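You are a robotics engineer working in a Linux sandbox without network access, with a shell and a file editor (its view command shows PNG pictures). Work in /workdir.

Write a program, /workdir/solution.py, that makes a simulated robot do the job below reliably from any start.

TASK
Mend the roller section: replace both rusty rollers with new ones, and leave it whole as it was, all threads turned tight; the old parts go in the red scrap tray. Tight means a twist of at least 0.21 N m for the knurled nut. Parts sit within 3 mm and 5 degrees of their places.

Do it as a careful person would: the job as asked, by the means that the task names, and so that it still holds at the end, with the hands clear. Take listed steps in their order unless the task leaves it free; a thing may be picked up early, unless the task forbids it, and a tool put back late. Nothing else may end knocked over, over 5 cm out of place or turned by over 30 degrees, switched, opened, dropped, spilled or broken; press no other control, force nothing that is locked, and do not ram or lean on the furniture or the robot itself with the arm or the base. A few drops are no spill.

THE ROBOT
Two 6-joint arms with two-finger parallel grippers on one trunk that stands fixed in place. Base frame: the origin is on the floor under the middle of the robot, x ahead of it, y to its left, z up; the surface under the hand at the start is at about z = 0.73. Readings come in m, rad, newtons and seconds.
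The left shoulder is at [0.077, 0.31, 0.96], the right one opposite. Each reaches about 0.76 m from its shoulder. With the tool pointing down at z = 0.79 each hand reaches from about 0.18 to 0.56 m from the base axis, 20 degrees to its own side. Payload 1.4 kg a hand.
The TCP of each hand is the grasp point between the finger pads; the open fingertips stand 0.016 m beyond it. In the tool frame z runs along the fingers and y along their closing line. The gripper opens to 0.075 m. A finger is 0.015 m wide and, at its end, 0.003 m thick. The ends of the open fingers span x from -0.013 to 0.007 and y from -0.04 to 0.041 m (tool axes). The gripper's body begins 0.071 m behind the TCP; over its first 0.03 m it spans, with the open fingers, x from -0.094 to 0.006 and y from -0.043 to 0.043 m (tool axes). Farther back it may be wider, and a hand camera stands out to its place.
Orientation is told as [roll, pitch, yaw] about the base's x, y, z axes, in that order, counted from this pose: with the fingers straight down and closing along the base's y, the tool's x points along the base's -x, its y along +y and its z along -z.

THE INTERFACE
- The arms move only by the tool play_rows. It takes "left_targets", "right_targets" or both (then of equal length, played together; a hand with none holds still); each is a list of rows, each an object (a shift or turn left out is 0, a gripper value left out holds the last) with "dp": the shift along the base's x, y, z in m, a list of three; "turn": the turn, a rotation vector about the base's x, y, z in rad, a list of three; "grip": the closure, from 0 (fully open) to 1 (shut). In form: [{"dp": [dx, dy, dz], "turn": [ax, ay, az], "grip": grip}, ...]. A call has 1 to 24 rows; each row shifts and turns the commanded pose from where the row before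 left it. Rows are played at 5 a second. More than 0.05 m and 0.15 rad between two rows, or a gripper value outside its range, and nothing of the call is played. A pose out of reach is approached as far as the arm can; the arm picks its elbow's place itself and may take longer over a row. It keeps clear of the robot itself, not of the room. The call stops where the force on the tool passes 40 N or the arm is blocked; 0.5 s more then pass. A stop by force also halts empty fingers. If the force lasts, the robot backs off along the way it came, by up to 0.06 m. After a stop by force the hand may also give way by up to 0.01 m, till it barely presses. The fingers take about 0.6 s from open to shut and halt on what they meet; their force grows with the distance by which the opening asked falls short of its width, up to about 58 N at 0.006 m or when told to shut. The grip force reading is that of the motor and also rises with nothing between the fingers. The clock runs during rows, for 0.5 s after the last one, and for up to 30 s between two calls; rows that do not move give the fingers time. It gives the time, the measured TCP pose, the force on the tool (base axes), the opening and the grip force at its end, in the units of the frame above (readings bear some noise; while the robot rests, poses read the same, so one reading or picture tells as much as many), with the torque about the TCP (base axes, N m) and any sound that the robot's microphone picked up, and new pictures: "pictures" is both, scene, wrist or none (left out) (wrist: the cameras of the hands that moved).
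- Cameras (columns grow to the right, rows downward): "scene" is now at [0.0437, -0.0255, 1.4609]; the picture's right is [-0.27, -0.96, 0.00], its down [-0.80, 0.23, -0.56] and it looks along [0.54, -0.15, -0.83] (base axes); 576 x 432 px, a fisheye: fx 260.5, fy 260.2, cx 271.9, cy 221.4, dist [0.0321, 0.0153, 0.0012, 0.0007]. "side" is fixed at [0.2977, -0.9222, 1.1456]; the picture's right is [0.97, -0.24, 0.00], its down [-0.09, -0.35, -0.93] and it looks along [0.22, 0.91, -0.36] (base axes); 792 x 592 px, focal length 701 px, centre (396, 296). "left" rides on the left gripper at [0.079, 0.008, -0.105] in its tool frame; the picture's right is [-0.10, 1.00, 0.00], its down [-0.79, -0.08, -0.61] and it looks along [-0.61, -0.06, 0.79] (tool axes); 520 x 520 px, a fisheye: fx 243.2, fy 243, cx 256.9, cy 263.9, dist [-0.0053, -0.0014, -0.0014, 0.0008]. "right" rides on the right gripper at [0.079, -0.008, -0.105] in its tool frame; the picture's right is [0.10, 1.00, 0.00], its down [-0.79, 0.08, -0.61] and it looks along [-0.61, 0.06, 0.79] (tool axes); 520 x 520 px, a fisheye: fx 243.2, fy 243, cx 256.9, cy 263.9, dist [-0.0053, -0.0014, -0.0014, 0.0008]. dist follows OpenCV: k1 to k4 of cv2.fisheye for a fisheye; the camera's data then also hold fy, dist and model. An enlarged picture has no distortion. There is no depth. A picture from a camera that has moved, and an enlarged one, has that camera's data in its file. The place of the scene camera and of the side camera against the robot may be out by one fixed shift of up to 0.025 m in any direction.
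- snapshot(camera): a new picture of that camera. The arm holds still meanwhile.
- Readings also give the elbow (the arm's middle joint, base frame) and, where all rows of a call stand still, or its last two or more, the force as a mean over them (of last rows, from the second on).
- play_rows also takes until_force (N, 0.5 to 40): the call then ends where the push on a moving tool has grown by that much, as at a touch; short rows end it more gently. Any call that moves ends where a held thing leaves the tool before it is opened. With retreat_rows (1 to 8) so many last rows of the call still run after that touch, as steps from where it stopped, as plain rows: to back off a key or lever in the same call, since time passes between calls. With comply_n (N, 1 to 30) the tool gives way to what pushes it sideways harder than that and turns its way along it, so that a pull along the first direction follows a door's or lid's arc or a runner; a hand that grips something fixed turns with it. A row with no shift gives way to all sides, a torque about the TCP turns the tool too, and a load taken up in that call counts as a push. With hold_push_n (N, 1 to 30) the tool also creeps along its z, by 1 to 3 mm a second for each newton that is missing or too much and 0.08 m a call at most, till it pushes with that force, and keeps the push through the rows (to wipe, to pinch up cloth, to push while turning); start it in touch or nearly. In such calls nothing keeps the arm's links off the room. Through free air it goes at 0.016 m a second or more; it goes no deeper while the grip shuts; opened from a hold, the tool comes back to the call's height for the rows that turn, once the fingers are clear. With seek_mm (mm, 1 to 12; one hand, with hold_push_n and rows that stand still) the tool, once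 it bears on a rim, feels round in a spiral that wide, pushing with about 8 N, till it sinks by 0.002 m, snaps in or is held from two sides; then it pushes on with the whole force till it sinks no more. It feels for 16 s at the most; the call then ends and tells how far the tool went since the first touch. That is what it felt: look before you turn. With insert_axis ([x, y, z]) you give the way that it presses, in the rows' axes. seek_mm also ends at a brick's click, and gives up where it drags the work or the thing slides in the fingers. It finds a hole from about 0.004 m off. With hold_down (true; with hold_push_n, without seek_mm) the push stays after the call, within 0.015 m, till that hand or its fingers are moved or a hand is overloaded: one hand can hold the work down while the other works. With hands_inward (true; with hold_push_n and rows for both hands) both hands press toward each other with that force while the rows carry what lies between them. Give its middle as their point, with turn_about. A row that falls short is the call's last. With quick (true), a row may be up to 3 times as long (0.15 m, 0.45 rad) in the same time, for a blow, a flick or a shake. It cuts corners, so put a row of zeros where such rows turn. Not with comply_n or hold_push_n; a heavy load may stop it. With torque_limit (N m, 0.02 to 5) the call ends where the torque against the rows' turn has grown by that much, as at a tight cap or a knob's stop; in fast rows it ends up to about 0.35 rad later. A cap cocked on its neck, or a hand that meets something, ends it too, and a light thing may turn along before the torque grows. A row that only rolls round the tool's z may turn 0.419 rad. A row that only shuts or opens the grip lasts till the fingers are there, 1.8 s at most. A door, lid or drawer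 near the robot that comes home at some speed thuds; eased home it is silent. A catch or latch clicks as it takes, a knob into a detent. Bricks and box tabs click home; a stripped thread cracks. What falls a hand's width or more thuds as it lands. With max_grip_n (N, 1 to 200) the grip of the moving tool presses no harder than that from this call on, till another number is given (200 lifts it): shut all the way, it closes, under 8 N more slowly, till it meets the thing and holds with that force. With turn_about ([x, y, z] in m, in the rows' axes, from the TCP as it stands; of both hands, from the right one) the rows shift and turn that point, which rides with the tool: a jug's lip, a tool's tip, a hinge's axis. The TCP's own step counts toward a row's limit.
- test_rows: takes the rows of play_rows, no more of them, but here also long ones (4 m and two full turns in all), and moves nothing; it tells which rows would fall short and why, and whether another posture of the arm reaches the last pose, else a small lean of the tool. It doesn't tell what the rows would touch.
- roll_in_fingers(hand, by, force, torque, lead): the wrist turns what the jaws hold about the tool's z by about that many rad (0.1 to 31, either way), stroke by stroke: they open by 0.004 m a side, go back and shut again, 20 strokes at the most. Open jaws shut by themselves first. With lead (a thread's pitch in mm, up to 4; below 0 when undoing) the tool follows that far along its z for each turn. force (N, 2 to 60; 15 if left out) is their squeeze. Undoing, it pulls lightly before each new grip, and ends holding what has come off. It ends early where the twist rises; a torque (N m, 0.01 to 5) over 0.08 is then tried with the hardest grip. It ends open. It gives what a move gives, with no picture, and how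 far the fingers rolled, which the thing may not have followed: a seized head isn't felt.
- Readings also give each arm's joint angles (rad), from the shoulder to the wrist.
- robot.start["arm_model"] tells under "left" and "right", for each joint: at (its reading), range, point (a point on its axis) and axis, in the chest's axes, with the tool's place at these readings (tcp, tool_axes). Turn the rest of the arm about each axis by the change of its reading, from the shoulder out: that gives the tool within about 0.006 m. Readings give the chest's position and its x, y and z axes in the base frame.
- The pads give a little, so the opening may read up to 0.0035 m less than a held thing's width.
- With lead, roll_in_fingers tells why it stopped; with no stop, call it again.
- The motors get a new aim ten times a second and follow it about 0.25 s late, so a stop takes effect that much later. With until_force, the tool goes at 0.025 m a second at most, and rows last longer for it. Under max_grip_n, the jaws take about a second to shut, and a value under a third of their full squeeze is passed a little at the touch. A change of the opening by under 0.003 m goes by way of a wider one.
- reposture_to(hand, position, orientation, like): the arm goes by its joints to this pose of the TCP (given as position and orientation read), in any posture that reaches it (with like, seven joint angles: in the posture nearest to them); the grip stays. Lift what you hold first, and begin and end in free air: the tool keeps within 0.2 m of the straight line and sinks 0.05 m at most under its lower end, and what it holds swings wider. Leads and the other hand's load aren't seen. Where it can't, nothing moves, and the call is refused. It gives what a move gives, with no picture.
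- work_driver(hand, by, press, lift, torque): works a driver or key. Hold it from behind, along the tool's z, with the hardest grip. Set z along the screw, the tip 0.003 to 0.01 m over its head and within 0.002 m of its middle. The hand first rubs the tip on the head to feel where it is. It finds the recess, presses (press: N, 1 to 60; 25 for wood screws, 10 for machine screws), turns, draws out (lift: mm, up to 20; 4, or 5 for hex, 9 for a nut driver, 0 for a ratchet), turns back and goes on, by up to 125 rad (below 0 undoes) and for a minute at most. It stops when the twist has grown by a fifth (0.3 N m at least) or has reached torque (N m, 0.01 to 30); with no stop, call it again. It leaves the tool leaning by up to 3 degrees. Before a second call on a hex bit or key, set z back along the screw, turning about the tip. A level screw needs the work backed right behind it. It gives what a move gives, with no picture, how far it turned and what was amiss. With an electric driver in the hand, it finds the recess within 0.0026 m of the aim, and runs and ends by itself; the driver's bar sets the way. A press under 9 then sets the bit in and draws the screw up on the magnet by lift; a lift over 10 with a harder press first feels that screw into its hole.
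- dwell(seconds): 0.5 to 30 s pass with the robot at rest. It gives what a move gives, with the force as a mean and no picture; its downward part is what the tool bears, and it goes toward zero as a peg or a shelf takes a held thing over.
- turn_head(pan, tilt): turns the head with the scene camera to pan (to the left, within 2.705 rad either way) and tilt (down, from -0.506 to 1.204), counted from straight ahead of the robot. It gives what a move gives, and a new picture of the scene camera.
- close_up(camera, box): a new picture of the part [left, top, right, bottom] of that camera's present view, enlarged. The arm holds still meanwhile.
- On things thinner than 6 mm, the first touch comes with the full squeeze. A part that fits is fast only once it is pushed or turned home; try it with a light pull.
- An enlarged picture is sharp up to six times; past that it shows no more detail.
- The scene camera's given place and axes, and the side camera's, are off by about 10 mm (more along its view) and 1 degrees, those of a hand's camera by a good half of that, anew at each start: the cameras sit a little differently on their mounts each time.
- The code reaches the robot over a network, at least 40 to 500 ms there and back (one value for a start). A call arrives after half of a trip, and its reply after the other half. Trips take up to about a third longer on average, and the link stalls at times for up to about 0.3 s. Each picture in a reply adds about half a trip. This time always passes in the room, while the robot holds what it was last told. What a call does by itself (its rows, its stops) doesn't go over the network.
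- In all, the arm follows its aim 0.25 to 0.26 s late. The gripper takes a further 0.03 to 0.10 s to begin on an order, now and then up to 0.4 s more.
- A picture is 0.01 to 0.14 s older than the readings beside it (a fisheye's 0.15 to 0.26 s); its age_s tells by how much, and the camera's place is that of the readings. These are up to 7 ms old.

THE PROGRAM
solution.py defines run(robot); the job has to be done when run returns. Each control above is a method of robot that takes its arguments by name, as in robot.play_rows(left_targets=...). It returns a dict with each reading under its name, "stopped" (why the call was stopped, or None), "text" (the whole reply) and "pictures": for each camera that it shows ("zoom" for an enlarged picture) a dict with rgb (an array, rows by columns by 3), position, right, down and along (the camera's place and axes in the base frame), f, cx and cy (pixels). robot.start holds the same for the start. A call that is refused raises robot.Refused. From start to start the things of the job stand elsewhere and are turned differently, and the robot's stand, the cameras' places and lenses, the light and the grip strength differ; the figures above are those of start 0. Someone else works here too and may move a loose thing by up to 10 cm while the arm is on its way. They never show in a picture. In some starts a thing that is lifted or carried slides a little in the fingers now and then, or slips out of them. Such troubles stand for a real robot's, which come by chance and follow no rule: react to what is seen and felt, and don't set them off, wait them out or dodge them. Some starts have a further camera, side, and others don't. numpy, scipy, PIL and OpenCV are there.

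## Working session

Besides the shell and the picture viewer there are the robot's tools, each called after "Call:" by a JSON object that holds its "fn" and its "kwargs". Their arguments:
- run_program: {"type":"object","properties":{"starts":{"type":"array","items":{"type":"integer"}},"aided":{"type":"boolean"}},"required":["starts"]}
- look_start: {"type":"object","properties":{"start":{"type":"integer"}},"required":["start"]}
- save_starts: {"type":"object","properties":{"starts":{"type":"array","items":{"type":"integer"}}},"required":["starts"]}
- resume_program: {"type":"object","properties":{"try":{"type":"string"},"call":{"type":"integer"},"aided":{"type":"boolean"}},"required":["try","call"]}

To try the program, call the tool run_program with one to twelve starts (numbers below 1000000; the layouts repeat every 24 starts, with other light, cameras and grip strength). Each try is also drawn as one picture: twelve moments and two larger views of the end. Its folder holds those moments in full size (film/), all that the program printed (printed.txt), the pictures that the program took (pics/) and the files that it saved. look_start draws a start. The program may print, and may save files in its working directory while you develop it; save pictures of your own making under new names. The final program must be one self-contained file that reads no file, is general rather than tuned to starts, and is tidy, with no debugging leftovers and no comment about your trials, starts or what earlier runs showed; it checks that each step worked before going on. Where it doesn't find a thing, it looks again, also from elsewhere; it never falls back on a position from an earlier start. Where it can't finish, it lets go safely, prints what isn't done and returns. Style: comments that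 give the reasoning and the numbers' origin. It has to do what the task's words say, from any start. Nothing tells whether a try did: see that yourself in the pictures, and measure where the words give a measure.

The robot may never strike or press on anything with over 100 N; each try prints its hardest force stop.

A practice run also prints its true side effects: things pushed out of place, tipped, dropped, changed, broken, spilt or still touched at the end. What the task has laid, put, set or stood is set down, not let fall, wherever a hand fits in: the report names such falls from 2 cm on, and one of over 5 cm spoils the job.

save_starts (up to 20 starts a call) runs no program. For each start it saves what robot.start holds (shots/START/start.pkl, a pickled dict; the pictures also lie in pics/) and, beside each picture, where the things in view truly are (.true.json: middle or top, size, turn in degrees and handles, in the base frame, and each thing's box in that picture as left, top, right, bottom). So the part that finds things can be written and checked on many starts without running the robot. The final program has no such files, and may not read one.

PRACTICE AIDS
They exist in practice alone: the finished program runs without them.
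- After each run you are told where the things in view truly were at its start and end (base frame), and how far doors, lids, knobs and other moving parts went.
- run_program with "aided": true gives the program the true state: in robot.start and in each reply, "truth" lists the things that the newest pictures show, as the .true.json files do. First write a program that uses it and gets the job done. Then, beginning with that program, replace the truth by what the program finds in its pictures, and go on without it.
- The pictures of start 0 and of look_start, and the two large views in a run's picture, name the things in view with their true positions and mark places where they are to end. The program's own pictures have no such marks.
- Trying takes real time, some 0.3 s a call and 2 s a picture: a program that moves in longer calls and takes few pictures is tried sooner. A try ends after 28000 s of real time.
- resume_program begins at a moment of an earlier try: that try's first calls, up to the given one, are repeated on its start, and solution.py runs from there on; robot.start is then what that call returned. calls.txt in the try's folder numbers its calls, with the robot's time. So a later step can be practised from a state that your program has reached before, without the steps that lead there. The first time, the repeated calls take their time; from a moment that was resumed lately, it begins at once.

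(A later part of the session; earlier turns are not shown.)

```bash
cd /workdir && cat src/p60_job.py
```

```text
def feel_in(arm, goal):
    """Takes the held part past the ledges over its seat by touch, since the pictures may mislead by more than its
    play. It dabs where the seat most likely is; each dab that is stopped rules out the places around it. Returns
    the goal as corrected."""
    thing, level = arm.held, rot(Z * heading(goal[:3, 0]))
    if thing.kind is BAR:
        # It is the lower end of the hole that has to meet the stud, also if the bar is rolled.
        goal = pose(BAR_HEIGHT / 2 * (goal[:3, 2] - Z)) @ goal
    # Where the seat may truly be: along the part, which is the way that the camera looks, across it, and turned.
    seats = np.random.default_rng(0).standard_t(5, (1500, 3)) * (0.002, 0.0009, 0.005)
    belief, drift, guided = np.ones(len(seats)), np.zeros(3), np.zeros(3, bool)

    def at(offset, height):
        return moved(goal, np.r_[level @ (*offset[:2], height), 0, 0, offset[2]])

    def landing(reach):
        arm.rest()
        off = between(goal, thing.T)
        return np.r_[off[:3] @ level[:, :2], off[5]], off[2] + reach * abs(thing.T[2, 0])

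    for ledge, reach, play, push in thing.kind.grip.ledges:
        nearness = np.exp(-0.5 * (((seats[:400, None] - seats) / np.minimum(play, (0.002, 0.002, 0.006))) ** 2).sum(2))
        top, margin = ledge, 0.005 if push else 0.003
        for count in range(10 if guided.any() else 24):
            aim = seats[(nearness @ belief).argmax()]
            over, under = (at(aim - drift, ledge + height) @ inv(arm.grasp) for height in (0.002, -0.007))
            arm.follow(arm.run_up(arm.cal.angles(over)) + arm.line(over, under, 0.015), 1, free=False)
            landed, height = landing(reach)
            if push and height > top - margin:
                # An outstretched arm is so soft that the dab itself presses with hardly a newton.
                DAB(arm, thing, aim, drift, landed, height, ledge - 0.001)
                arm.follow([arm.cal.angles(under)], 3, free=False, push=push)
                height = landing(reach)[1]
            fits = np.exp(-np.linalg.norm((seats - landed) / play, axis=1) ** 4)
            DAB(arm, thing, aim, drift, landed, height, ledge)
            if height < top - margin:
                belief *= fits + 0.01
                break
            # A dab that is stopped also tells the ledge's height better than a picture, and where the arm drifts.
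            belief *= 1 - 0.9 * fits
            top = np.clip(height, top, ledge + 0.003)
            drift += ~guided * (landed - aim) / min(count + 1.4, 3)
        else:
            raise Setback(f"the {thing.kind.name} did not find its seat")
        # From here on this ledge guides the part, in the directions in which it leaves little play.
        guided = np.array(play) < 0.005
        seats[:, guided] = np.average(seats, 0, belief)[guided]
    return at(np.average(seats, 0, belief) - drift, 0)


class Job(Bench):
    """The moves of the repair. Each step starts from what is known, so that it can be begun again at any point."""

    def attempt(self, step, *args):
        """Does a step, with new tries after setbacks."""
        for arm in self.arms:
            arm.aim, arm.shunned = None, []
        for self.setbacks in range(8):
            try:
                if self.setbacks:
                    self.recover()
                return step(*args)
            except (Setback, self.robot.Refused) as setback:
                reason = str(setback)
        raise GiveUp(reason)

    def recover(self):
        """Brings the working hand into free air, with its load if it still has it."""
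        for arm in self.out:
            aim, arm.aim = arm.aim, None
            if aim is not None:
                arm.shunned.append(aim)
            arm.rest()
            start = arm.tool[:3, 3]
            at_work = aim is not None and np.linalg.norm(start - aim[:3, 3]) < 0.045
            if arm.held and arm.width < arm.held.kind.grip.size / 2:
                self.write_off(arm)
            if arm.held and at_work:
                above = raised(aim, arm.held.kind.grip.lift)
                with contextlib.suppress(Setback):
                    arm.glide(above, 0.03, free=False)
                arm.rest()
                if arm.tool[2, 3] < min(start[2] + 0.01, above[2, 3] - 0.025):
                    # What keeps the load from rising also bears it.
                    self.write_off(arm)
            arm.squeeze = FULL_SQUEEZE
            if arm.held:
                arm.set_width(0.0)
            elif arm.reply[arm.name + "_gripper_force"] > 5:
                arm.set_width(min(arm.width + 0.018, FULL_OPENING))
            if at_work and not arm.held:
                arm.glide(aim @ BACK, 0.04, free=False)
            if arm.tool[2, 3] < TABLE_Z + 0.12:
                above = lifted(arm, arm.q, 0.05)
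                arm.follow(route(arm, above, arm.width, []) + arm.run_up(above))

    def write_off(self, arm):
        arm.held.lost = True
        arm.carry(None)

    def holder(self, thing):
        return next((arm for arm in self.arms if arm.held is thing), None)

    def reach(self, arm, thing, T):
        """Puts the open fingers around a thing at the tool pose T, which follows the thing if that is a little off.
        False if something has been moved by more, so that the way has to be planned anew."""
        grip, before, arm.aim = thing.kind.grip, thing.T, T
        self.go(arm, T @ BACK, grip.opening)
        view = self.look(arm)
        changed = self.changes(view, T[:3, 3], thing)
        if not thing.seated or thing.kind is NUT:
            self.locate(view, thing)
        if changed or miss(before, thing.T, grip.span) > 0.006:
            return False
        T = thing.T @ inv(before) @ T
        arm.settle(T @ BACK, 0.004, 0.03)
        arm.glide(T, 0.04)
        if miss(arm.tool, T, 0.03) < 0.013:
            arm.settle(T, 0.002, 0.03)
        if miss(arm.tool, T, 0.03) > 0.005:
            raise Setback(f"the fingers did not get around the {thing.kind.name}")
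        return True

    def seize(self, arm, thing):
        """Grips a thing and lifts it clear; one that sticks is let be."""
        grip, start, was = thing.kind.grip, arm.tool, (thing.T, thing.seated)
        arm.press(self.squeeze_for(thing, thing.T, start))
        if not grip.fits(arm.width):
            raise Setback(f"the fingers did not close on the {thing.kind.name}")
        arm.carry(thing)
        thing.seated = False
        arm.glide(raised(arm.tool, grip.lift), 0.03, free=False)
        arm.rest()
        if thing.T[2, 3] - was[0][2, 3] < 0.35 * grip.lift:
            arm.glide(start, 0.03, free=False)
            self.let_go(arm, grip)
            thing.T, thing.seated = was
            raise Setback(f"the {thing.kind.name} sticks")
        if arm.squeeze < FULL_SQUEEZE:
            arm.press(FULL_SQUEEZE)
        self.check_grasp(arm)

    def in_section(self, thing, T):
        return clearance(T[None], thing.kind.grip.balls, [self.frame])[0] < 0.004

    def squeeze_for(self, thing, T, tool):
        """A hand that leans across a bar on its stud holds it lightly, so that it can stay upright and slide."""
        leans = thing.kind is BAR and self.in_section(thing, T) and abs(tool[2, 1]) > 0.11
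        return int(self.varied((25, FULL_SQUEEZE, 15))[0]) if leans else FULL_SQUEEZE

    def lower(self, arm, goals, costs):
        """Sets the held thing down at the best of some poses. False if none is in reach, and None if something
        there has been moved. A place where it doesn't go down is kept free from then on."""
        thing, grip = arm.held, arm.held.kind.grip
        # Fingertips that only just touch the table do no harm, so the poses are tried 3 mm higher.
        cost = strain(arm, raised(goals, 0.003) @ inv(arm.grasp), grip, self.bodies(thing), costs)
        if not np.isfinite(cost.min()):
            return False
        goal = goals[cost.argmin()]
        above, arm.aim = raised(goal, grip.lift), goal @ inv(arm.grasp)
        self.go(arm, above @ inv(arm.grasp))
        if self.changes(self.check_grasp(arm), goal[:3, 3], thing):
            return None
        if self.in_section(thing, goal):
            goal = feel_in(arm, goal)
        else:
            arm.settle(above @ inv(arm.grasp), 0.003, grip.span)
        arm.glide(raised(goal, -0.002) @ inv(arm.grasp), 0.025, free=False, rest=1)
        arm.glide(raised(goal, -0.002) @ inv(arm.grasp), 0.025, free=False, push=3.0)
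        arm.rest()
        off = thing.T[:3, 3] - goal[:3, 3]
        if off[2] > 0.004 and thing.kind is BAR and self.in_section(thing, goal) and np.hypot(*off[:2]) < 0.006:
            self.jiggle(arm, raised(goal, 0.007) @ inv(arm.grasp))
        elif off[2] > 0.005:
            self.reserved[object()] = thing.at(goal)
            raise Setback(f"the {thing.kind.name} did not go down into its place")
        return True

    def jiggle(self, arm, T):
        """Loosens the fingers from a bar that is on its stud but has caught on the pins, and nudges it to and fro
        around the tool pose T. So it stands upright and slides over them by its own weight."""
        arm.cal.load = 0.0
        arm.set_width(BAR_GRIP.size + 0.006)
        for side in (0, 1, -1, 1, -1, 0):
            arm.glide(T @ pose(0.008 * side * Y), 0.02, rest=1, free=False)

    def let_go(self, arm, grip):
        thing, arm.squeeze = arm.held, FULL_SQUEEZE
        arm.carry(None)
        thing.T = squared(thing.T, unit(np.cross(Z, thing.T[:3, 0])))
        arm.set_width(grip.opening)
        arm.glide(arm.tool @ BACK, 0.06)

    def places(self, thing, step=0.015, turn=15):
        """Free places on the mat for a thing; near ones are the cheaper."""
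        kept_free = [body for owner, body in self.reserved.items() if owner is not thing]
        poses, costs = spots(thing, self.mat, self.bodies(thing) + kept_free, step, turn)
        costs += 5 * np.linalg.norm(poses[:, :3, 3] - thing.T[:3, 3], axis=1)
        costs += 20 * np.maximum(0, np.min([np.linalg.norm(poses[:, :2, 3] - arm.chain.base[:2], axis=1)
                                            for arm in self.arms], 0) - 0.45)
        costs += 0.5 * (1 - poses[:, :3, 0] @ thing.T[:3, 0])
        kept = np.argsort(costs)[:300]
        return poses[kept], costs[kept]

    def plan(self, thing, goals, costs):
        """The arm and the tool pose to take a thing with, and where that arm is to put it: at the goals if one arm
        can do it all, else at a stop from which either can take it on."""
        grip, obstacles = thing.kind.grip, self.bodies(thing)
        thing.T = raised(thing.T, max(0, rest_height(thing.kind, thing.T, self.beneath(thing)) - thing.T[2, 3]))
        options = []
        for arm in self.arms:
            cost, tools = best_holds(arm, grip, thing.T[None], [0], goals, obstacles)
            cost += costs + (arm not in self.out)
            options.append((cost.min(), arm, tools[cost.argmin()], goals, costs))
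        # A way that strains the arm badly is worse than a second pick, which counts as 6.
        if min(option[0] for option in options) > 12:
            stops, onward = self.places(thing, 0.04, 30)
            empty = self.empty_seats(thing) if grip is ROLLER_GRIP else []
            stops, onward = np.array([*stops, *empty]), np.r_[onward, np.zeros(len(empty))]
            onward += 6 + np.min([best_holds(arm, grip, goals, costs, stops, obstacles)[0] for arm in self.arms], 0)
            for arm in self.arms:
                cost, tools = best_holds(arm, grip, thing.T[None], [0], stops, obstacles)
                options.append(((cost + onward).min(), arm, tools[(cost + onward).argmin()], stops, onward))
        best = min(options, key=lambda option: option[0])
        if not np.isfinite(best[0]):
            raise Setback(f"no way was found to move the {thing.kind.name}")
        return best[1:]

    def move(self, thing, choose_goals, done):
        """Takes a thing toward the poses that `choose_goals` gives with their costs, until it is seen to be `done`."""
        grip, stuck = thing.kind.grip, self.setbacks % 3 == 0 < self.setbacks and self.holder(thing)
        for _ in range(10):
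            self.search(thing)
            arm = self.holder(thing)
            if arm is None and done(thing):
                return
            stops, costs = goals, _ = choose_goals(thing)
            if arm is None:
                arm, T, stops, costs = self.plan(thing, goals, costs)
                if not self.reach(arm, thing, T):
                    continue
                self.seize(arm, thing)
            # After three setbacks, a thing still in the hand is put on the mat, to be taken with another hold.
            down = (arm is not stuck) and self.lower(arm, *variants(grip, stops, costs))
            stuck = None
            if down is False:
                down = self.lower(arm, *variants(grip, *self.places(thing, 0.03, 30)))
            if down is False:
                raise Setback(f"the {thing.kind.name} can't be set down as it is held")
            if down:
                self.let_go(arm, grip)
                self.locate(self.look(arm), thing)
        raise Setback(f"the {thing.kind.name} did not get to its place")

    def reserve(self, bars):
        """Keeps places free for both bars, lest the first one or a nut is parked where it leaves no room."""
        options = []
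        for bar in bars:
            poses, costs = self.places(bar)
            others = self.bodies(bar, *self.all_of(NUT))
            costs += np.min([best_holds(arm, BAR_GRIP, bar.T[None], [0], poses, others)[0] for arm in self.arms], 0)
            options.append((poses, np.minimum(costs, 99)))
        (firsts, first_costs), (seconds, second_costs) = options
        gaps = np.array([clearance(seconds, BAR_GRIP.balls, [bars[0].at(T)], 0.06) for T in firsts])
        total = first_costs[:, None] + second_costs + np.where(gaps > 0.02, (0.025 / gaps.clip(0.02)) ** 2, 99)
        i, j = np.unravel_index(total.argmin(), total.shape)
        self.reserved = {bars[0]: bars[0].at(firsts[i]), bars[1]: bars[1].at(seconds[j])}

    def park(self, thing):
        """Lays a part on the mat, clear of the section."""
        def parked(thing):
            return not self.in_section(thing, thing.T) and thing.T[2, 3] < TABLE_Z + thing.kind.rest + 0.008

        self.move(thing, self.places, parked)
        self.reserved.pop(thing, None)

    def scrap(self, roller):
        tray, olds = self.all_of(TRAY)[0], self.all_of(OLD_ROLLER)

        def inside(thing):
            """Both ends of the axle are within the walls and under their rim."""
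            return np.all(np.abs(apply(inv(tray.T) @ thing.T, (-0.1 * X, 0.1 * X))) < (0.121, 0.076, 0.04))

        def goals(thing):
            poses, costs = tray_places(self.arms, tray, self.bodies(thing), not any(map(inside, olds)))
            if not len(poses):
                raise Setback("there is no room in the tray")
            return poses, costs

        if self.holder(roller) is None:
            self.search(tray)
            self.locate(self.look_at(tray.T[:3, 3], self.varied((0.0, 0.6, -0.6))[0]), tray)
        self.move(roller, goals, inside)

    def seat(self, part):
        """Puts a part in its place in the section and makes sure that it sits there."""
        self.move(part, lambda thing: (thing.home[None], np.zeros(1)), lambda thing: misfit(thing) < 1)
        part.seated = True
        if part.kind is BAR:
            part.T = part.home

    def wrench(self, nut):
        options = [(*turning(arm, nut.home[:3, 3], self.bodies(nut)), arm) for arm in self.arms]
        merit, grasp, window, arm = max(options, key=lambda option: option[0] + (option[3] in self.out))
        if grasp is None:
            raise GiveUp("a nut is out of reach")
        return Wrench(arm, nut, grasp, window)

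    def wrench_on(self, nut):
        """A hand around a nut that is on its stud."""
        wrench = self.wrench(nut)
        if not self.reach(wrench.arm, nut, wrench.nut_at(wrench.middle, wrench.turns) @ wrench.grasp):
            raise Setback("the nut is not as it was")
        wrench.gauge()
        return wrench

    def take_off(self, nut):
        self.search(nut)
        if nut.seated:
            wrench = self.wrench_on(nut)
            wrench.undo()
            self.check_grasp(wrench.arm)
        self.park(nut)

    def put_on(self, nut):
        """Brings a nut to its stud and starts it on the thread."""
        wrench = self.wrench(nut)
        arm = wrench.arm
        if self.holder(nut) is None:
            cost = strain(arm, nut.T @ NUT_GRIP.alike @ wrench.grasp, NUT_GRIP, self.bodies(nut))
            nut.T = nut.T @ NUT_GRIP.alike[cost.argmin()]
            if not self.reach(arm, nut, nut.T @ wrench.grasp):
                raise Setback("the nut has been moved")
            self.seize(arm, nut)
        starts = np.array([wrench.nut_at(a, THREAD_TURNS) for a in np.linspace(wrench.middle, wrench.last, 4)])
        if not self.lower(arm, starts, 0.1 * np.arange(4)):
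            raise Setback("the nut can't be brought over its stud")
        self.check_grasp(arm)
        off = nut.T[:3, 3] - starts[0, :3, 3]
        if off[2] > 0.003 or abs(off @ arm.tool[:3, 1]) > 0.003:
            raise Setback("the nut did not slip over its stud")
        arm.carry(None)
        nut.seated, wrench.turns = True, THREAD_TURNS
        return wrench

    def screw_on(self, nut):
        self.search(nut)
        wrench = self.wrench_on(nut) if nut.seated else self.put_on(nut)
        wrench.do_up()
        wrench.swing(wrench.middle)
        wrench.arm.glide(wrench.arm.tool @ BACK, 0.06)
        self.locate(self.look(wrench.arm), nut)
        if misfit(nut) > 0.8:
            self.wrench_on(nut).undo()
            raise Setback("the nut jammed above its seat")

    def steps(self):
        """The repair as (what is to be done, step, arguments); the parts are known after the first step."""
        yield "find the parts", self.survey
        for arm in sorted(self.arms, key=lambda arm: -np.linalg.norm(self.frame.T[:3, 3] - arm.chain.base)):
            yield "measure the arms", self.calibrate, arm
        for thing in self.spares + self.all_of(TRAY):
            yield "find the parts", self.search, thing
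        nuts, bars, olds = (self.all_of(kind) for kind in (NUT, BAR, OLD_ROLLER))
        yield "find room for the bars", self.reserve, bars
        for nut in nuts:
            yield "take the nuts off", self.take_off, nut
        for bar in bars:
            yield "take the bars off", self.park, bar
        for old in olds:
            yield "put the rusty rollers in the tray", self.scrap, old
        if self.spares[0].home is None:
            # The seats are in the order of v, so the spares' ways don't cross.
            self.spares.sort(key=lambda spare: apply(inv(self.frame.T), spare.T[:3, 3])[1])
        for spare, old in zip(self.spares, olds):
            spare.home = old.home
            yield "fit the new rollers", self.seat, spare
        for bar in bars[::-1]:
            yield "put the bars back", self.seat, bar
        for nut in nuts[::-1]:
            yield "screw the nuts tight", self.screw_on, nut
        for arm in self.arms:
            yield "clear the hands", self.stow, arm


def run(robot):
    job = Job(robot)
    for task, *step in job.steps():
        try:
            job.attempt(*step)
        except GiveUp as reason:
            print(f"Not done: could not {task} ({reason}).")
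            return
```

```bash
cd /workdir && cat src/p58_bench.py src/p55_nut.py
```

```text
class GiveUp(Exception):
    """A step can't be done."""


class Bench:
    """What is known of the things on the table, and the looking that keeps it true."""

    # The square of the table that the arms can reach.
    MIDDLE, HALF = np.array([0.45, 0.08]), 0.7

    def __init__(self, robot):
        self.robot = robot
        self.arms = [Arm(robot, name) for name in ("right", "left")]
        self.out = list(self.arms)
        self.fixtures, self.things, self.spares, self.reserved = [ROOM], [], [], {}
        self.frame, self.mat = None, None
        self.scene_fix = np.eye(4)
        self.setbacks = 0

    def bodies(self, *without):
        return [b for b in self.fixtures + [t for t in self.things if not t.lost] if b not in without]

    def all_of(self, kind):
        return [t for t in self.things if t.kind is kind]

    def varied(self, choices):
        """The choices in an order that changes with each setback, so that a new try looks from elsewhere."""
        return np.roll(choices, -self.setbacks)

    def travel(self, arm, q, width=None):
        run_up = arm.run_up(q)
        arm.follow(route(arm, run_up[0], max(arm.width, width or 0), self.bodies(arm.held)) + run_up[1:], width=width)

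    def stow(self, arm):
        """Swings an arm out to its own side, where it is clear of the other one and of the scene camera's view."""
        if arm in self.out:
            yaw = np.sign(arm.chain.base[1]) * np.radians(75)
            place = arm.chain.base + rot(Z * yaw) @ (0.33, 0, 0.08)
            self.travel(arm, arm.cal.angles(pose(place, tool_axes(yaw, 0.26))))
            self.out.remove(arm)

    def go(self, arm, T, width=None):
        """Takes a tool to a pose over the table; only one arm is there at a time."""
        for other in self.arms:
            if other is not arm:
                self.stow(other)
        self.out = [arm]
        self.travel(arm, arm.cal.angles(T), width)

    def enlarged(self, whole, points):
        pixels = whole.project(points)
        corners = np.clip([pixels.min(0), pixels.max(0)], 0, np.array(whole.rgb.shape[1::-1]) - 1).astype(int)
        view = View(self.robot.close_up(camera="scene", box=corners.ravel().tolist())["pictures"]["zoom"])
        view.T = self.scene_fix @ view.T
        return view

    def scene(self):
        """The whole table from the head, and enlarged views of its right, middle and left."""
        for arm in self.arms:
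            self.stow(arm)
        whole = View(self.robot.turn_head(pan=float(self.varied((0.1, -0.1, 0.3))[0]), tilt=1.0)["pictures"]["scene"])
        whole.T = self.scene_fix @ whole.T
        return [whole] + [self.enlarged(whole, [(x, y, TABLE_Z) for x in (0.15, 0.45, 0.8) for y in ys])
                          for ys in ((-0.65, -0.15), (-0.25, 0.3), (0.2, 0.8))]

    def find_section(self, views):
        """Finds the section by its yellow bars. That it stands level on the table also corrects the scene camera."""
        score, F = TopView(views, TABLE_Z + 0.06, self.MIDDLE, self.HALF).matches(FRAME_PATTERN, HALF_TURN, 1)[0]
        F[2, 3] = TABLE_Z
        if F[:2, 0] @ F[:2, 3] < 0:
            F = F @ turned(Z * np.pi)
        view = self.enlarged(views[0], apply(F, [(u, v, 0.03) for u in (-0.16, 0.16) for v in (-0.22, 0.22)]))
        fixed = [Body(frame_solids(), F)] + [Thing(BAR, F @ seat, True) for seat in BAR_SEATS]
        motion, share, _ = fit(view, fixed, [], F[:3, 3], spread((0.012, 0.012, 0.015), (1, 1, 2)))
        F = motion @ F
        rust = [colour_share(view, Thing(OLD_ROLLER, F @ seat), []) for seat in ROLLER_SEATS]
        if score < 0.35 or share < 0.4 or sorted(rust)[2] < 0.3:
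            raise Setback("the roller section was not found")
        parts = [Thing(OLD_ROLLER if r >= sorted(rust)[2] else NEW_ROLLER, F @ seat, True)
                 for r, seat in zip(rust, ROLLER_SEATS)]
        parts += [Thing(kind, F @ seat, True) for kind, seats in ((BAR, BAR_SEATS), (NUT, NUT_SEATS)) for seat in seats]
        frame = Body(frame_solids(), F)
        motion = fit(view, [frame, *parts], [], F[:3, 3], spread(0.005, 1), np.zeros(6))[0]
        F = motion @ F
        level = moved(np.eye(4), np.r_[0, 0, 0, np.cross(F[:3, 2], Z)], view.T[:3, 3])
        level = raised(level, TABLE_Z - apply(level, F[:3, 3])[2])
        for body in (frame, *parts):
            body.home = body.T = level @ motion @ body.T
        for each in views:
            each.T = level @ each.T
        self.scene_fix, self.frame = level @ self.scene_fix, frame
        self.fixtures, self.things = [ROOM, frame], parts

    def survey(self):
        views = self.scene()
        self.find_section(views)
        self.mat = Mat(views, self.MIDDLE, self.HALF)
        # The leaflet stands behind the section and faces the robot; it is only an obstacle.
        top = TopView(views, TABLE_Z, apply(self.frame.T, (0.18, 0, 0)), 0.4, self.bodies(ROOM))
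        score, T = top.matches(LEAFLET_PATTERN, heading(self.frame.T[:3, 0]) + np.radians(np.arange(-24, 25, 3)), 1)[0]
        if score > 0.3:
            self.fixtures.append(Body(leaflet_solids(), T))
        loose = [Thing(kind, self.frame.T, lost=True) for kind in (TRAY, CRADLE, NEW_ROLLER, NEW_ROLLER)]
        self.things += loose
        self.spares = loose[2:]
        # Spares cover a part of their cradle and are raised by it, so these get a second look.
        for thing in loose + loose[1:]:
            self.spot(thing, views, self.MIDDLE, self.HALF)
        self.mat.survey(self.bodies(ROOM))

    def others(self, thing):
        """What may hide a thing in a picture."""
        return self.bodies(thing, ROOM) + [arm.body() for arm in self.out]

    def empty_seats(self, thing):
        """The places in the section that such a thing fits and that no other one fills."""
        seats = {NUT_GRIP: NUT_SEATS, BAR_GRIP: BAR_SEATS, ROLLER_GRIP: ROLLER_SEATS}.get(thing.kind.grip, [])
        taken = [t.T[:3, 3] for t in self.things if t.kind.grip is thing.kind.grip and t is not thing and not t.lost]
        return [T for T in (self.frame.T @ seat for seat in seats)
                if all(np.linalg.norm(place - T[:3, 3]) > 0.02 for place in taken)]

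    def beneath(self, thing):
        """What a thing may lie in; a nut would not show in the black cradle."""
        return [t for t in self.things if t.kind.bed and t is not thing and not t.lost
                and (t.kind, thing.kind) != (CRADLE, NUT)]

    def hunt(self, thing, views, centre, half):
        beneath = self.beneath(thing)
        known = [body for body in self.others(thing) if body not in beneath]
        T, share = hunt(views, thing.kind, known, beneath, centre, half, self.mat)
        # A thing that looks the same both ways round has most likely turned the lesser way.
        return (T @ turned(Z * np.pi) if T is not None and T[:3, 0] @ thing.T[:3, 0] < 0 else T), share

    def spot(self, thing, views, centre, half):
        """Hunts for a thing in these views; True if it was found."""
        T = self.hunt(thing, views, centre, half)[0]
        if T is not None:
            thing.T, thing.lost = T, False
        return T is not None

    def seated_sighting(self, view, thing):
        """A part's pose and share of edges if the view shows it in one of its seats, or above that on the stud or
        the pins; else None and 0."""
        best = None, 0.0
        for seat in self.empty_seats(thing):
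            for height in {NUT: [0.003], BAR: [0, PIN_TOP - RAIL_TOP]}.get(thing.kind, [0]):
                T, share = refine(view, Thing(thing.kind, raised(seat, height)), self.others(thing),
                                  ON_STUD if thing.kind is NUT else None)
                if share > max(best[1], 0.6) and np.all(np.abs(T[:3, 3] - seat[:3, 3]) < (0.004, 0.004, 0.013)):
                    best = T, share
        return best

    def spot_seated(self, thing, view):
        T = self.seated_sighting(view, thing)[0]
        if T is not None:
            thing.T, thing.lost, thing.seated = T, False, thing.kind is NUT
        return T is not None

    def look(self, arm, mount=False):
        """A picture from a hand. The frame, where it shows, corrects the arm's calibration."""
        view = arm.look()
        if mount and not arm.learn_mount(view):
            raise Setback("the fingers were not seen")
        seated = [t for t in self.things if t.seated]
        exact = [self.frame] + [t for t in seated if t.kind is BAR]
        rough = [t for t in seated if t not in exact]
        view.placed = arm.learn_pose(view, exact, rough, self.bodies(ROOM, *exact, *rough))
        return view

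    def look_at(self, point, swing, arm=None, mount=False):
        arm = arm or self.nearest_arm(point)
        T = vantage(arm, point, swing, self.bodies())
        if T is None:
            raise Setback("there is no place to look from")
        self.go(arm, T, FULL_OPENING)
        return self.look(arm, mount)

    def calibrate(self, arm):
        """Views of the section from three sides tell the arm's errors apart, and may show what it hid before."""
        arm.cal = Calibration(arm.chain, arm.cal.mount)
        for i, swing in enumerate(self.varied((0.0, 0.9, -0.9))):
            view = self.look_at(self.frame.T[:3, 3], swing, arm, i == 0)
            if not view.placed:
                raise Setback(f"the {arm.name} hand's camera did not find the section")
            for thing in self.things:
                if thing.lost and thing.kind is not CRADLE and i > 0:
                    self.spot(thing, [view], self.frame.T[:3, 3], 0.35)

    def nearest_arm(self, point):
        return min(self.arms, key=lambda arm: np.linalg.norm(point - arm.chain.base))

    def sighting(self, view, thing):
        """A thing's pose in a hand's view, or None, and the share of its edges found there. A loose thing may
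        have been moved by a hand's width."""
        T, share = refine(view, thing, self.others(thing), ON_STUD if thing.seated and thing.kind is NUT else None)
        best = T if share else None, share
        if thing.kind is BAR and not thing.seated and np.linalg.norm(thing.T[:3, 3] - thing.home[:3, 3]) < 0.03:
            best = max(best, self.seated_sighting(view, thing), key=lambda option: option[1])
        if best[1] < 0.7 and not thing.seated:
            other = self.hunt(thing, [view], thing.T[:3, 3], 0.28)
            if other[0] is not None and other[1] >= 1.1 * best[1]:
                best = other
        return best

    def locate(self, view, thing):
        T = self.sighting(view, thing)[0]
        if T is None:
            thing.lost, thing.seated = True, False
            raise Setback(f"the {thing.kind.name} is not where it was")
        thing.T = T

    def changes(self, view, point, but):
        """Whether the view shows that one of the loose things around a point has been moved, which is noted.
        Things that are half hidden or seen at under 25 degrees are too easily mistaken, and are left as they are."""
        changed = False
        for thing in self.things:
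            sight = thing.T[:3, 3] - view.T[:3, 3]
            if thing is but or thing.seated or thing.lost or np.linalg.norm(thing.T[:3, 3] - point) > 0.25:
                continue
            if unit(sight)[2] < -0.42 and len(showing(view, thing, self.others(thing))) > 120:
                T, share = self.sighting(view, thing)
                # A fit is the less exact the farther off the thing is, and the cradle's edges are faint.
                doubt = 0.004 + 0.05 * np.linalg.norm(sight) + 0.005 * (thing.kind is CRADLE)
                if share > 0.65 and apart(T, thing) > doubt and np.linalg.norm(T[:3, 3] - thing.T[:3, 3]) < 0.14:
                    thing.T, changed = T, True
        return changed

    def search(self, thing):
        """Looks for a thing if it is lost: around its last place, from the head, then all over the mat."""
        def found_near(point, swing):
            view = self.look_at(point, swing)
            return self.spot_seated(thing, view) or self.spot(thing, [view], point, 0.35)

        if not thing.lost or any(found_near(thing.T[:3, 3], swing) for swing in self.varied((0.0, 0.8, -0.8))):
            return
        if self.spot(thing, self.scene(), self.MIDDLE, self.HALF):
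            return
        places = [apply(self.frame.T, (u, v, 0)) for v in (-0.4, -0.15, 0.15, 0.4) for u in (-0.15, 0.1)]
        if not any(found_near(place, 0.0) for place in places):
            raise GiveUp(f"a {thing.kind.name} could not be found")

    def check_grasp(self, arm):
        """Measures how the held thing sits in the fingers, and returns the view. The fingers keep it centred and
        square between them; it has slid only if a wider search fits clearly better than its last place does."""
        thing, view = arm.held, self.look(arm)
        tool, others = arm.tool, self.others(thing)
        thing.T = squared(thing.T, tool[:3, 1])
        thing.T = pose(-tool[:3, 1] * apply(inv(tool), thing.T[:3, 3])[1]) @ thing.T
        best = np.eye(4), 0.0
        for scale, first, margin in ((0.5, np.zeros(6), 0), (1, None, 0.06), (2.5, None, 0.12)):
            root = scale * spread(*thing.kind.grip.slide, tool) + spread(0.0006, 0.4, tool)
            root[:3] += np.cross(root[3:].T, thing.T[:3, 3] - tool[:3, 3]).T
            motion, share, _ = fit(view, [thing], others, thing.T[:3, 3], root, first)
            if share - margin > best[1]:
                best = motion, share - margin
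            if best[1] > 0.8:
                break
        if best[1] < 0.35:
            raise Setback(f"the {thing.kind.name} does not show in the fingers as it should")
        thing.T = best[0] @ thing.T
        arm.carry(thing)
        return view


# The studs are M8 with the standard pitch; a nut is free once it has risen by 7.5 mm.
THREAD_PITCH = 0.00125
THREAD_TURNS = 6
# The twist grows by about 0.9 N m for each radian past the seat. The joints' friction adds up to 0.15 N m to its
# reading, so this reading leaves a good margin over the 0.21 N m asked for.
TIGHT_READING = 0.37


class Wrench:
    """Turns a nut about its stud, stroke by stroke, within a window of headings."""

    def __init__(self, arm, nut, grasp, window):
        self.arm, self.nut, self.grasp = arm, nut, grasp
        self.first, self.last = window
        self.middle = np.mean(window)
        self.turns = 0.0
        self.gauge()

    def gauge(self):
        """Takes the number of turns that the nut is off its seat from its height."""
        self.turns = np.clip((self.nut.T[2, 3] - self.nut.home[2, 3]) / THREAD_PITCH, 0, THREAD_TURNS)

    def nut_at(self, angle, turns):
        return pose(self.nut.home[:3, 3] + np.clip(turns, 0, THREAD_TURNS) * THREAD_PITCH * Z, rot(Z * angle))

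    @property
    def angle(self):
        return self.middle + wrap(heading((self.arm.tool @ inv(self.grasp))[:3, 0]) - self.middle)

    def arc(self, end, pitched, sink=0.0):
        """Postures from here to a heading, which follow the thread if `pitched`. A leaning hand swings the whole
        arm, so it takes smaller steps."""
        start, step = self.angle, 0.36 / (1 + 2 * np.arccos(-self.grasp[2, 2]))
        poses = np.array([self.nut_at(a, self.turns + pitched * (a - start) / (2 * np.pi)) @ self.grasp
                          for a in np.linspace(start, end, 2 + int(abs(end - start) / step))])
        poses[1:, 2, 3] -= sink
        return [self.arm.cal.angles(T) for T in poses]

    def swing(self, end):
        """Opens the fingers and takes them around the knob to a heading."""
        postures = self.arc(end, False)
        self.arm.follow(postures[:1] * 2 + postures, 1, NUT_GRIP.opening, free=False, quick=True)

    def stroke(self, end, sink=0.0):
        """Grips the knob and turns the hand to a heading. A nut that is tight slips in the fingers."""
        start, postures = self.angle, self.arc(end, True, sink)
        wait = 3 if self.arm.width > NUT_GRIP.size + 0.003 else 0
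        self.arm.follow(postures[:1] * wait + postures[1:], 2, 0.0, free=False, quick=True)
        self.turns += (self.angle - start) / (2 * np.pi)
        self.nut.T = self.nut_at(0, self.turns)
        if not NUT_GRIP.fits(self.arm.width):
            raise Setback("the fingers lost the nut")

    def comes_off(self):
        """A light pull: the soft arm gives 5 to 25 N if the nut stays. If it comes, the hand now carries it."""
        arm = self.arm
        arm.rest()
        before = arm.tool
        for T in (raised(before, 0.022), before):
            arm.glide(T, 0.04, free=False, rest=1)
            arm.rest()
            if arm.tool[2, 3] - before[2, 3] > 0.006:
                self.nut.T, self.nut.seated = arm.tool @ inv(self.grasp), False
                arm.carry(self.nut)
                return True
        return False

    def undo(self):
        """Unscrews the nut. Near the thread's end the fingers open only after a pull has shown that it holds, and
        the strokes end in the middle of the window, where the arm is the least outstretched."""
        loose = THREAD_TURNS - 0.5
        while self.turns < 2 * THREAD_TURNS:
            self.swing(self.first)
            self.stroke(self.last if self.turns + (self.last - self.first) / (2 * np.pi) < loose else self.middle)
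            if self.turns > loose and self.comes_off():
                return
        raise Setback("the nut does not come off")

    def twist(self):
        return self.arm.reply[self.arm.name + "_torque"][2]

    def do_up(self):
        """Runs the nut down, pressing a little at first so that it catches the thread. Its last turn goes in small
        steps, since fingers that turn on around a tight knob soon roll off it."""
        while self.turns > -2:
            if self.turns > 1.1:
                self.stroke(max(self.first, self.angle - 2 * np.pi * (self.turns - 1)),
                            sink=0.004 * (self.turns > THREAD_TURNS - 1.2))
            while self.turns <= 1.1 and self.angle > self.first + 0.1:
                self.stroke(max(self.first, self.angle - 0.2))
                if self.twist() > TIGHT_READING:
                    self.arm.rest()
                    if self.twist() > TIGHT_READING:
                        return
            self.swing(self.last)
        raise Setback("the nut does not get tight")
```

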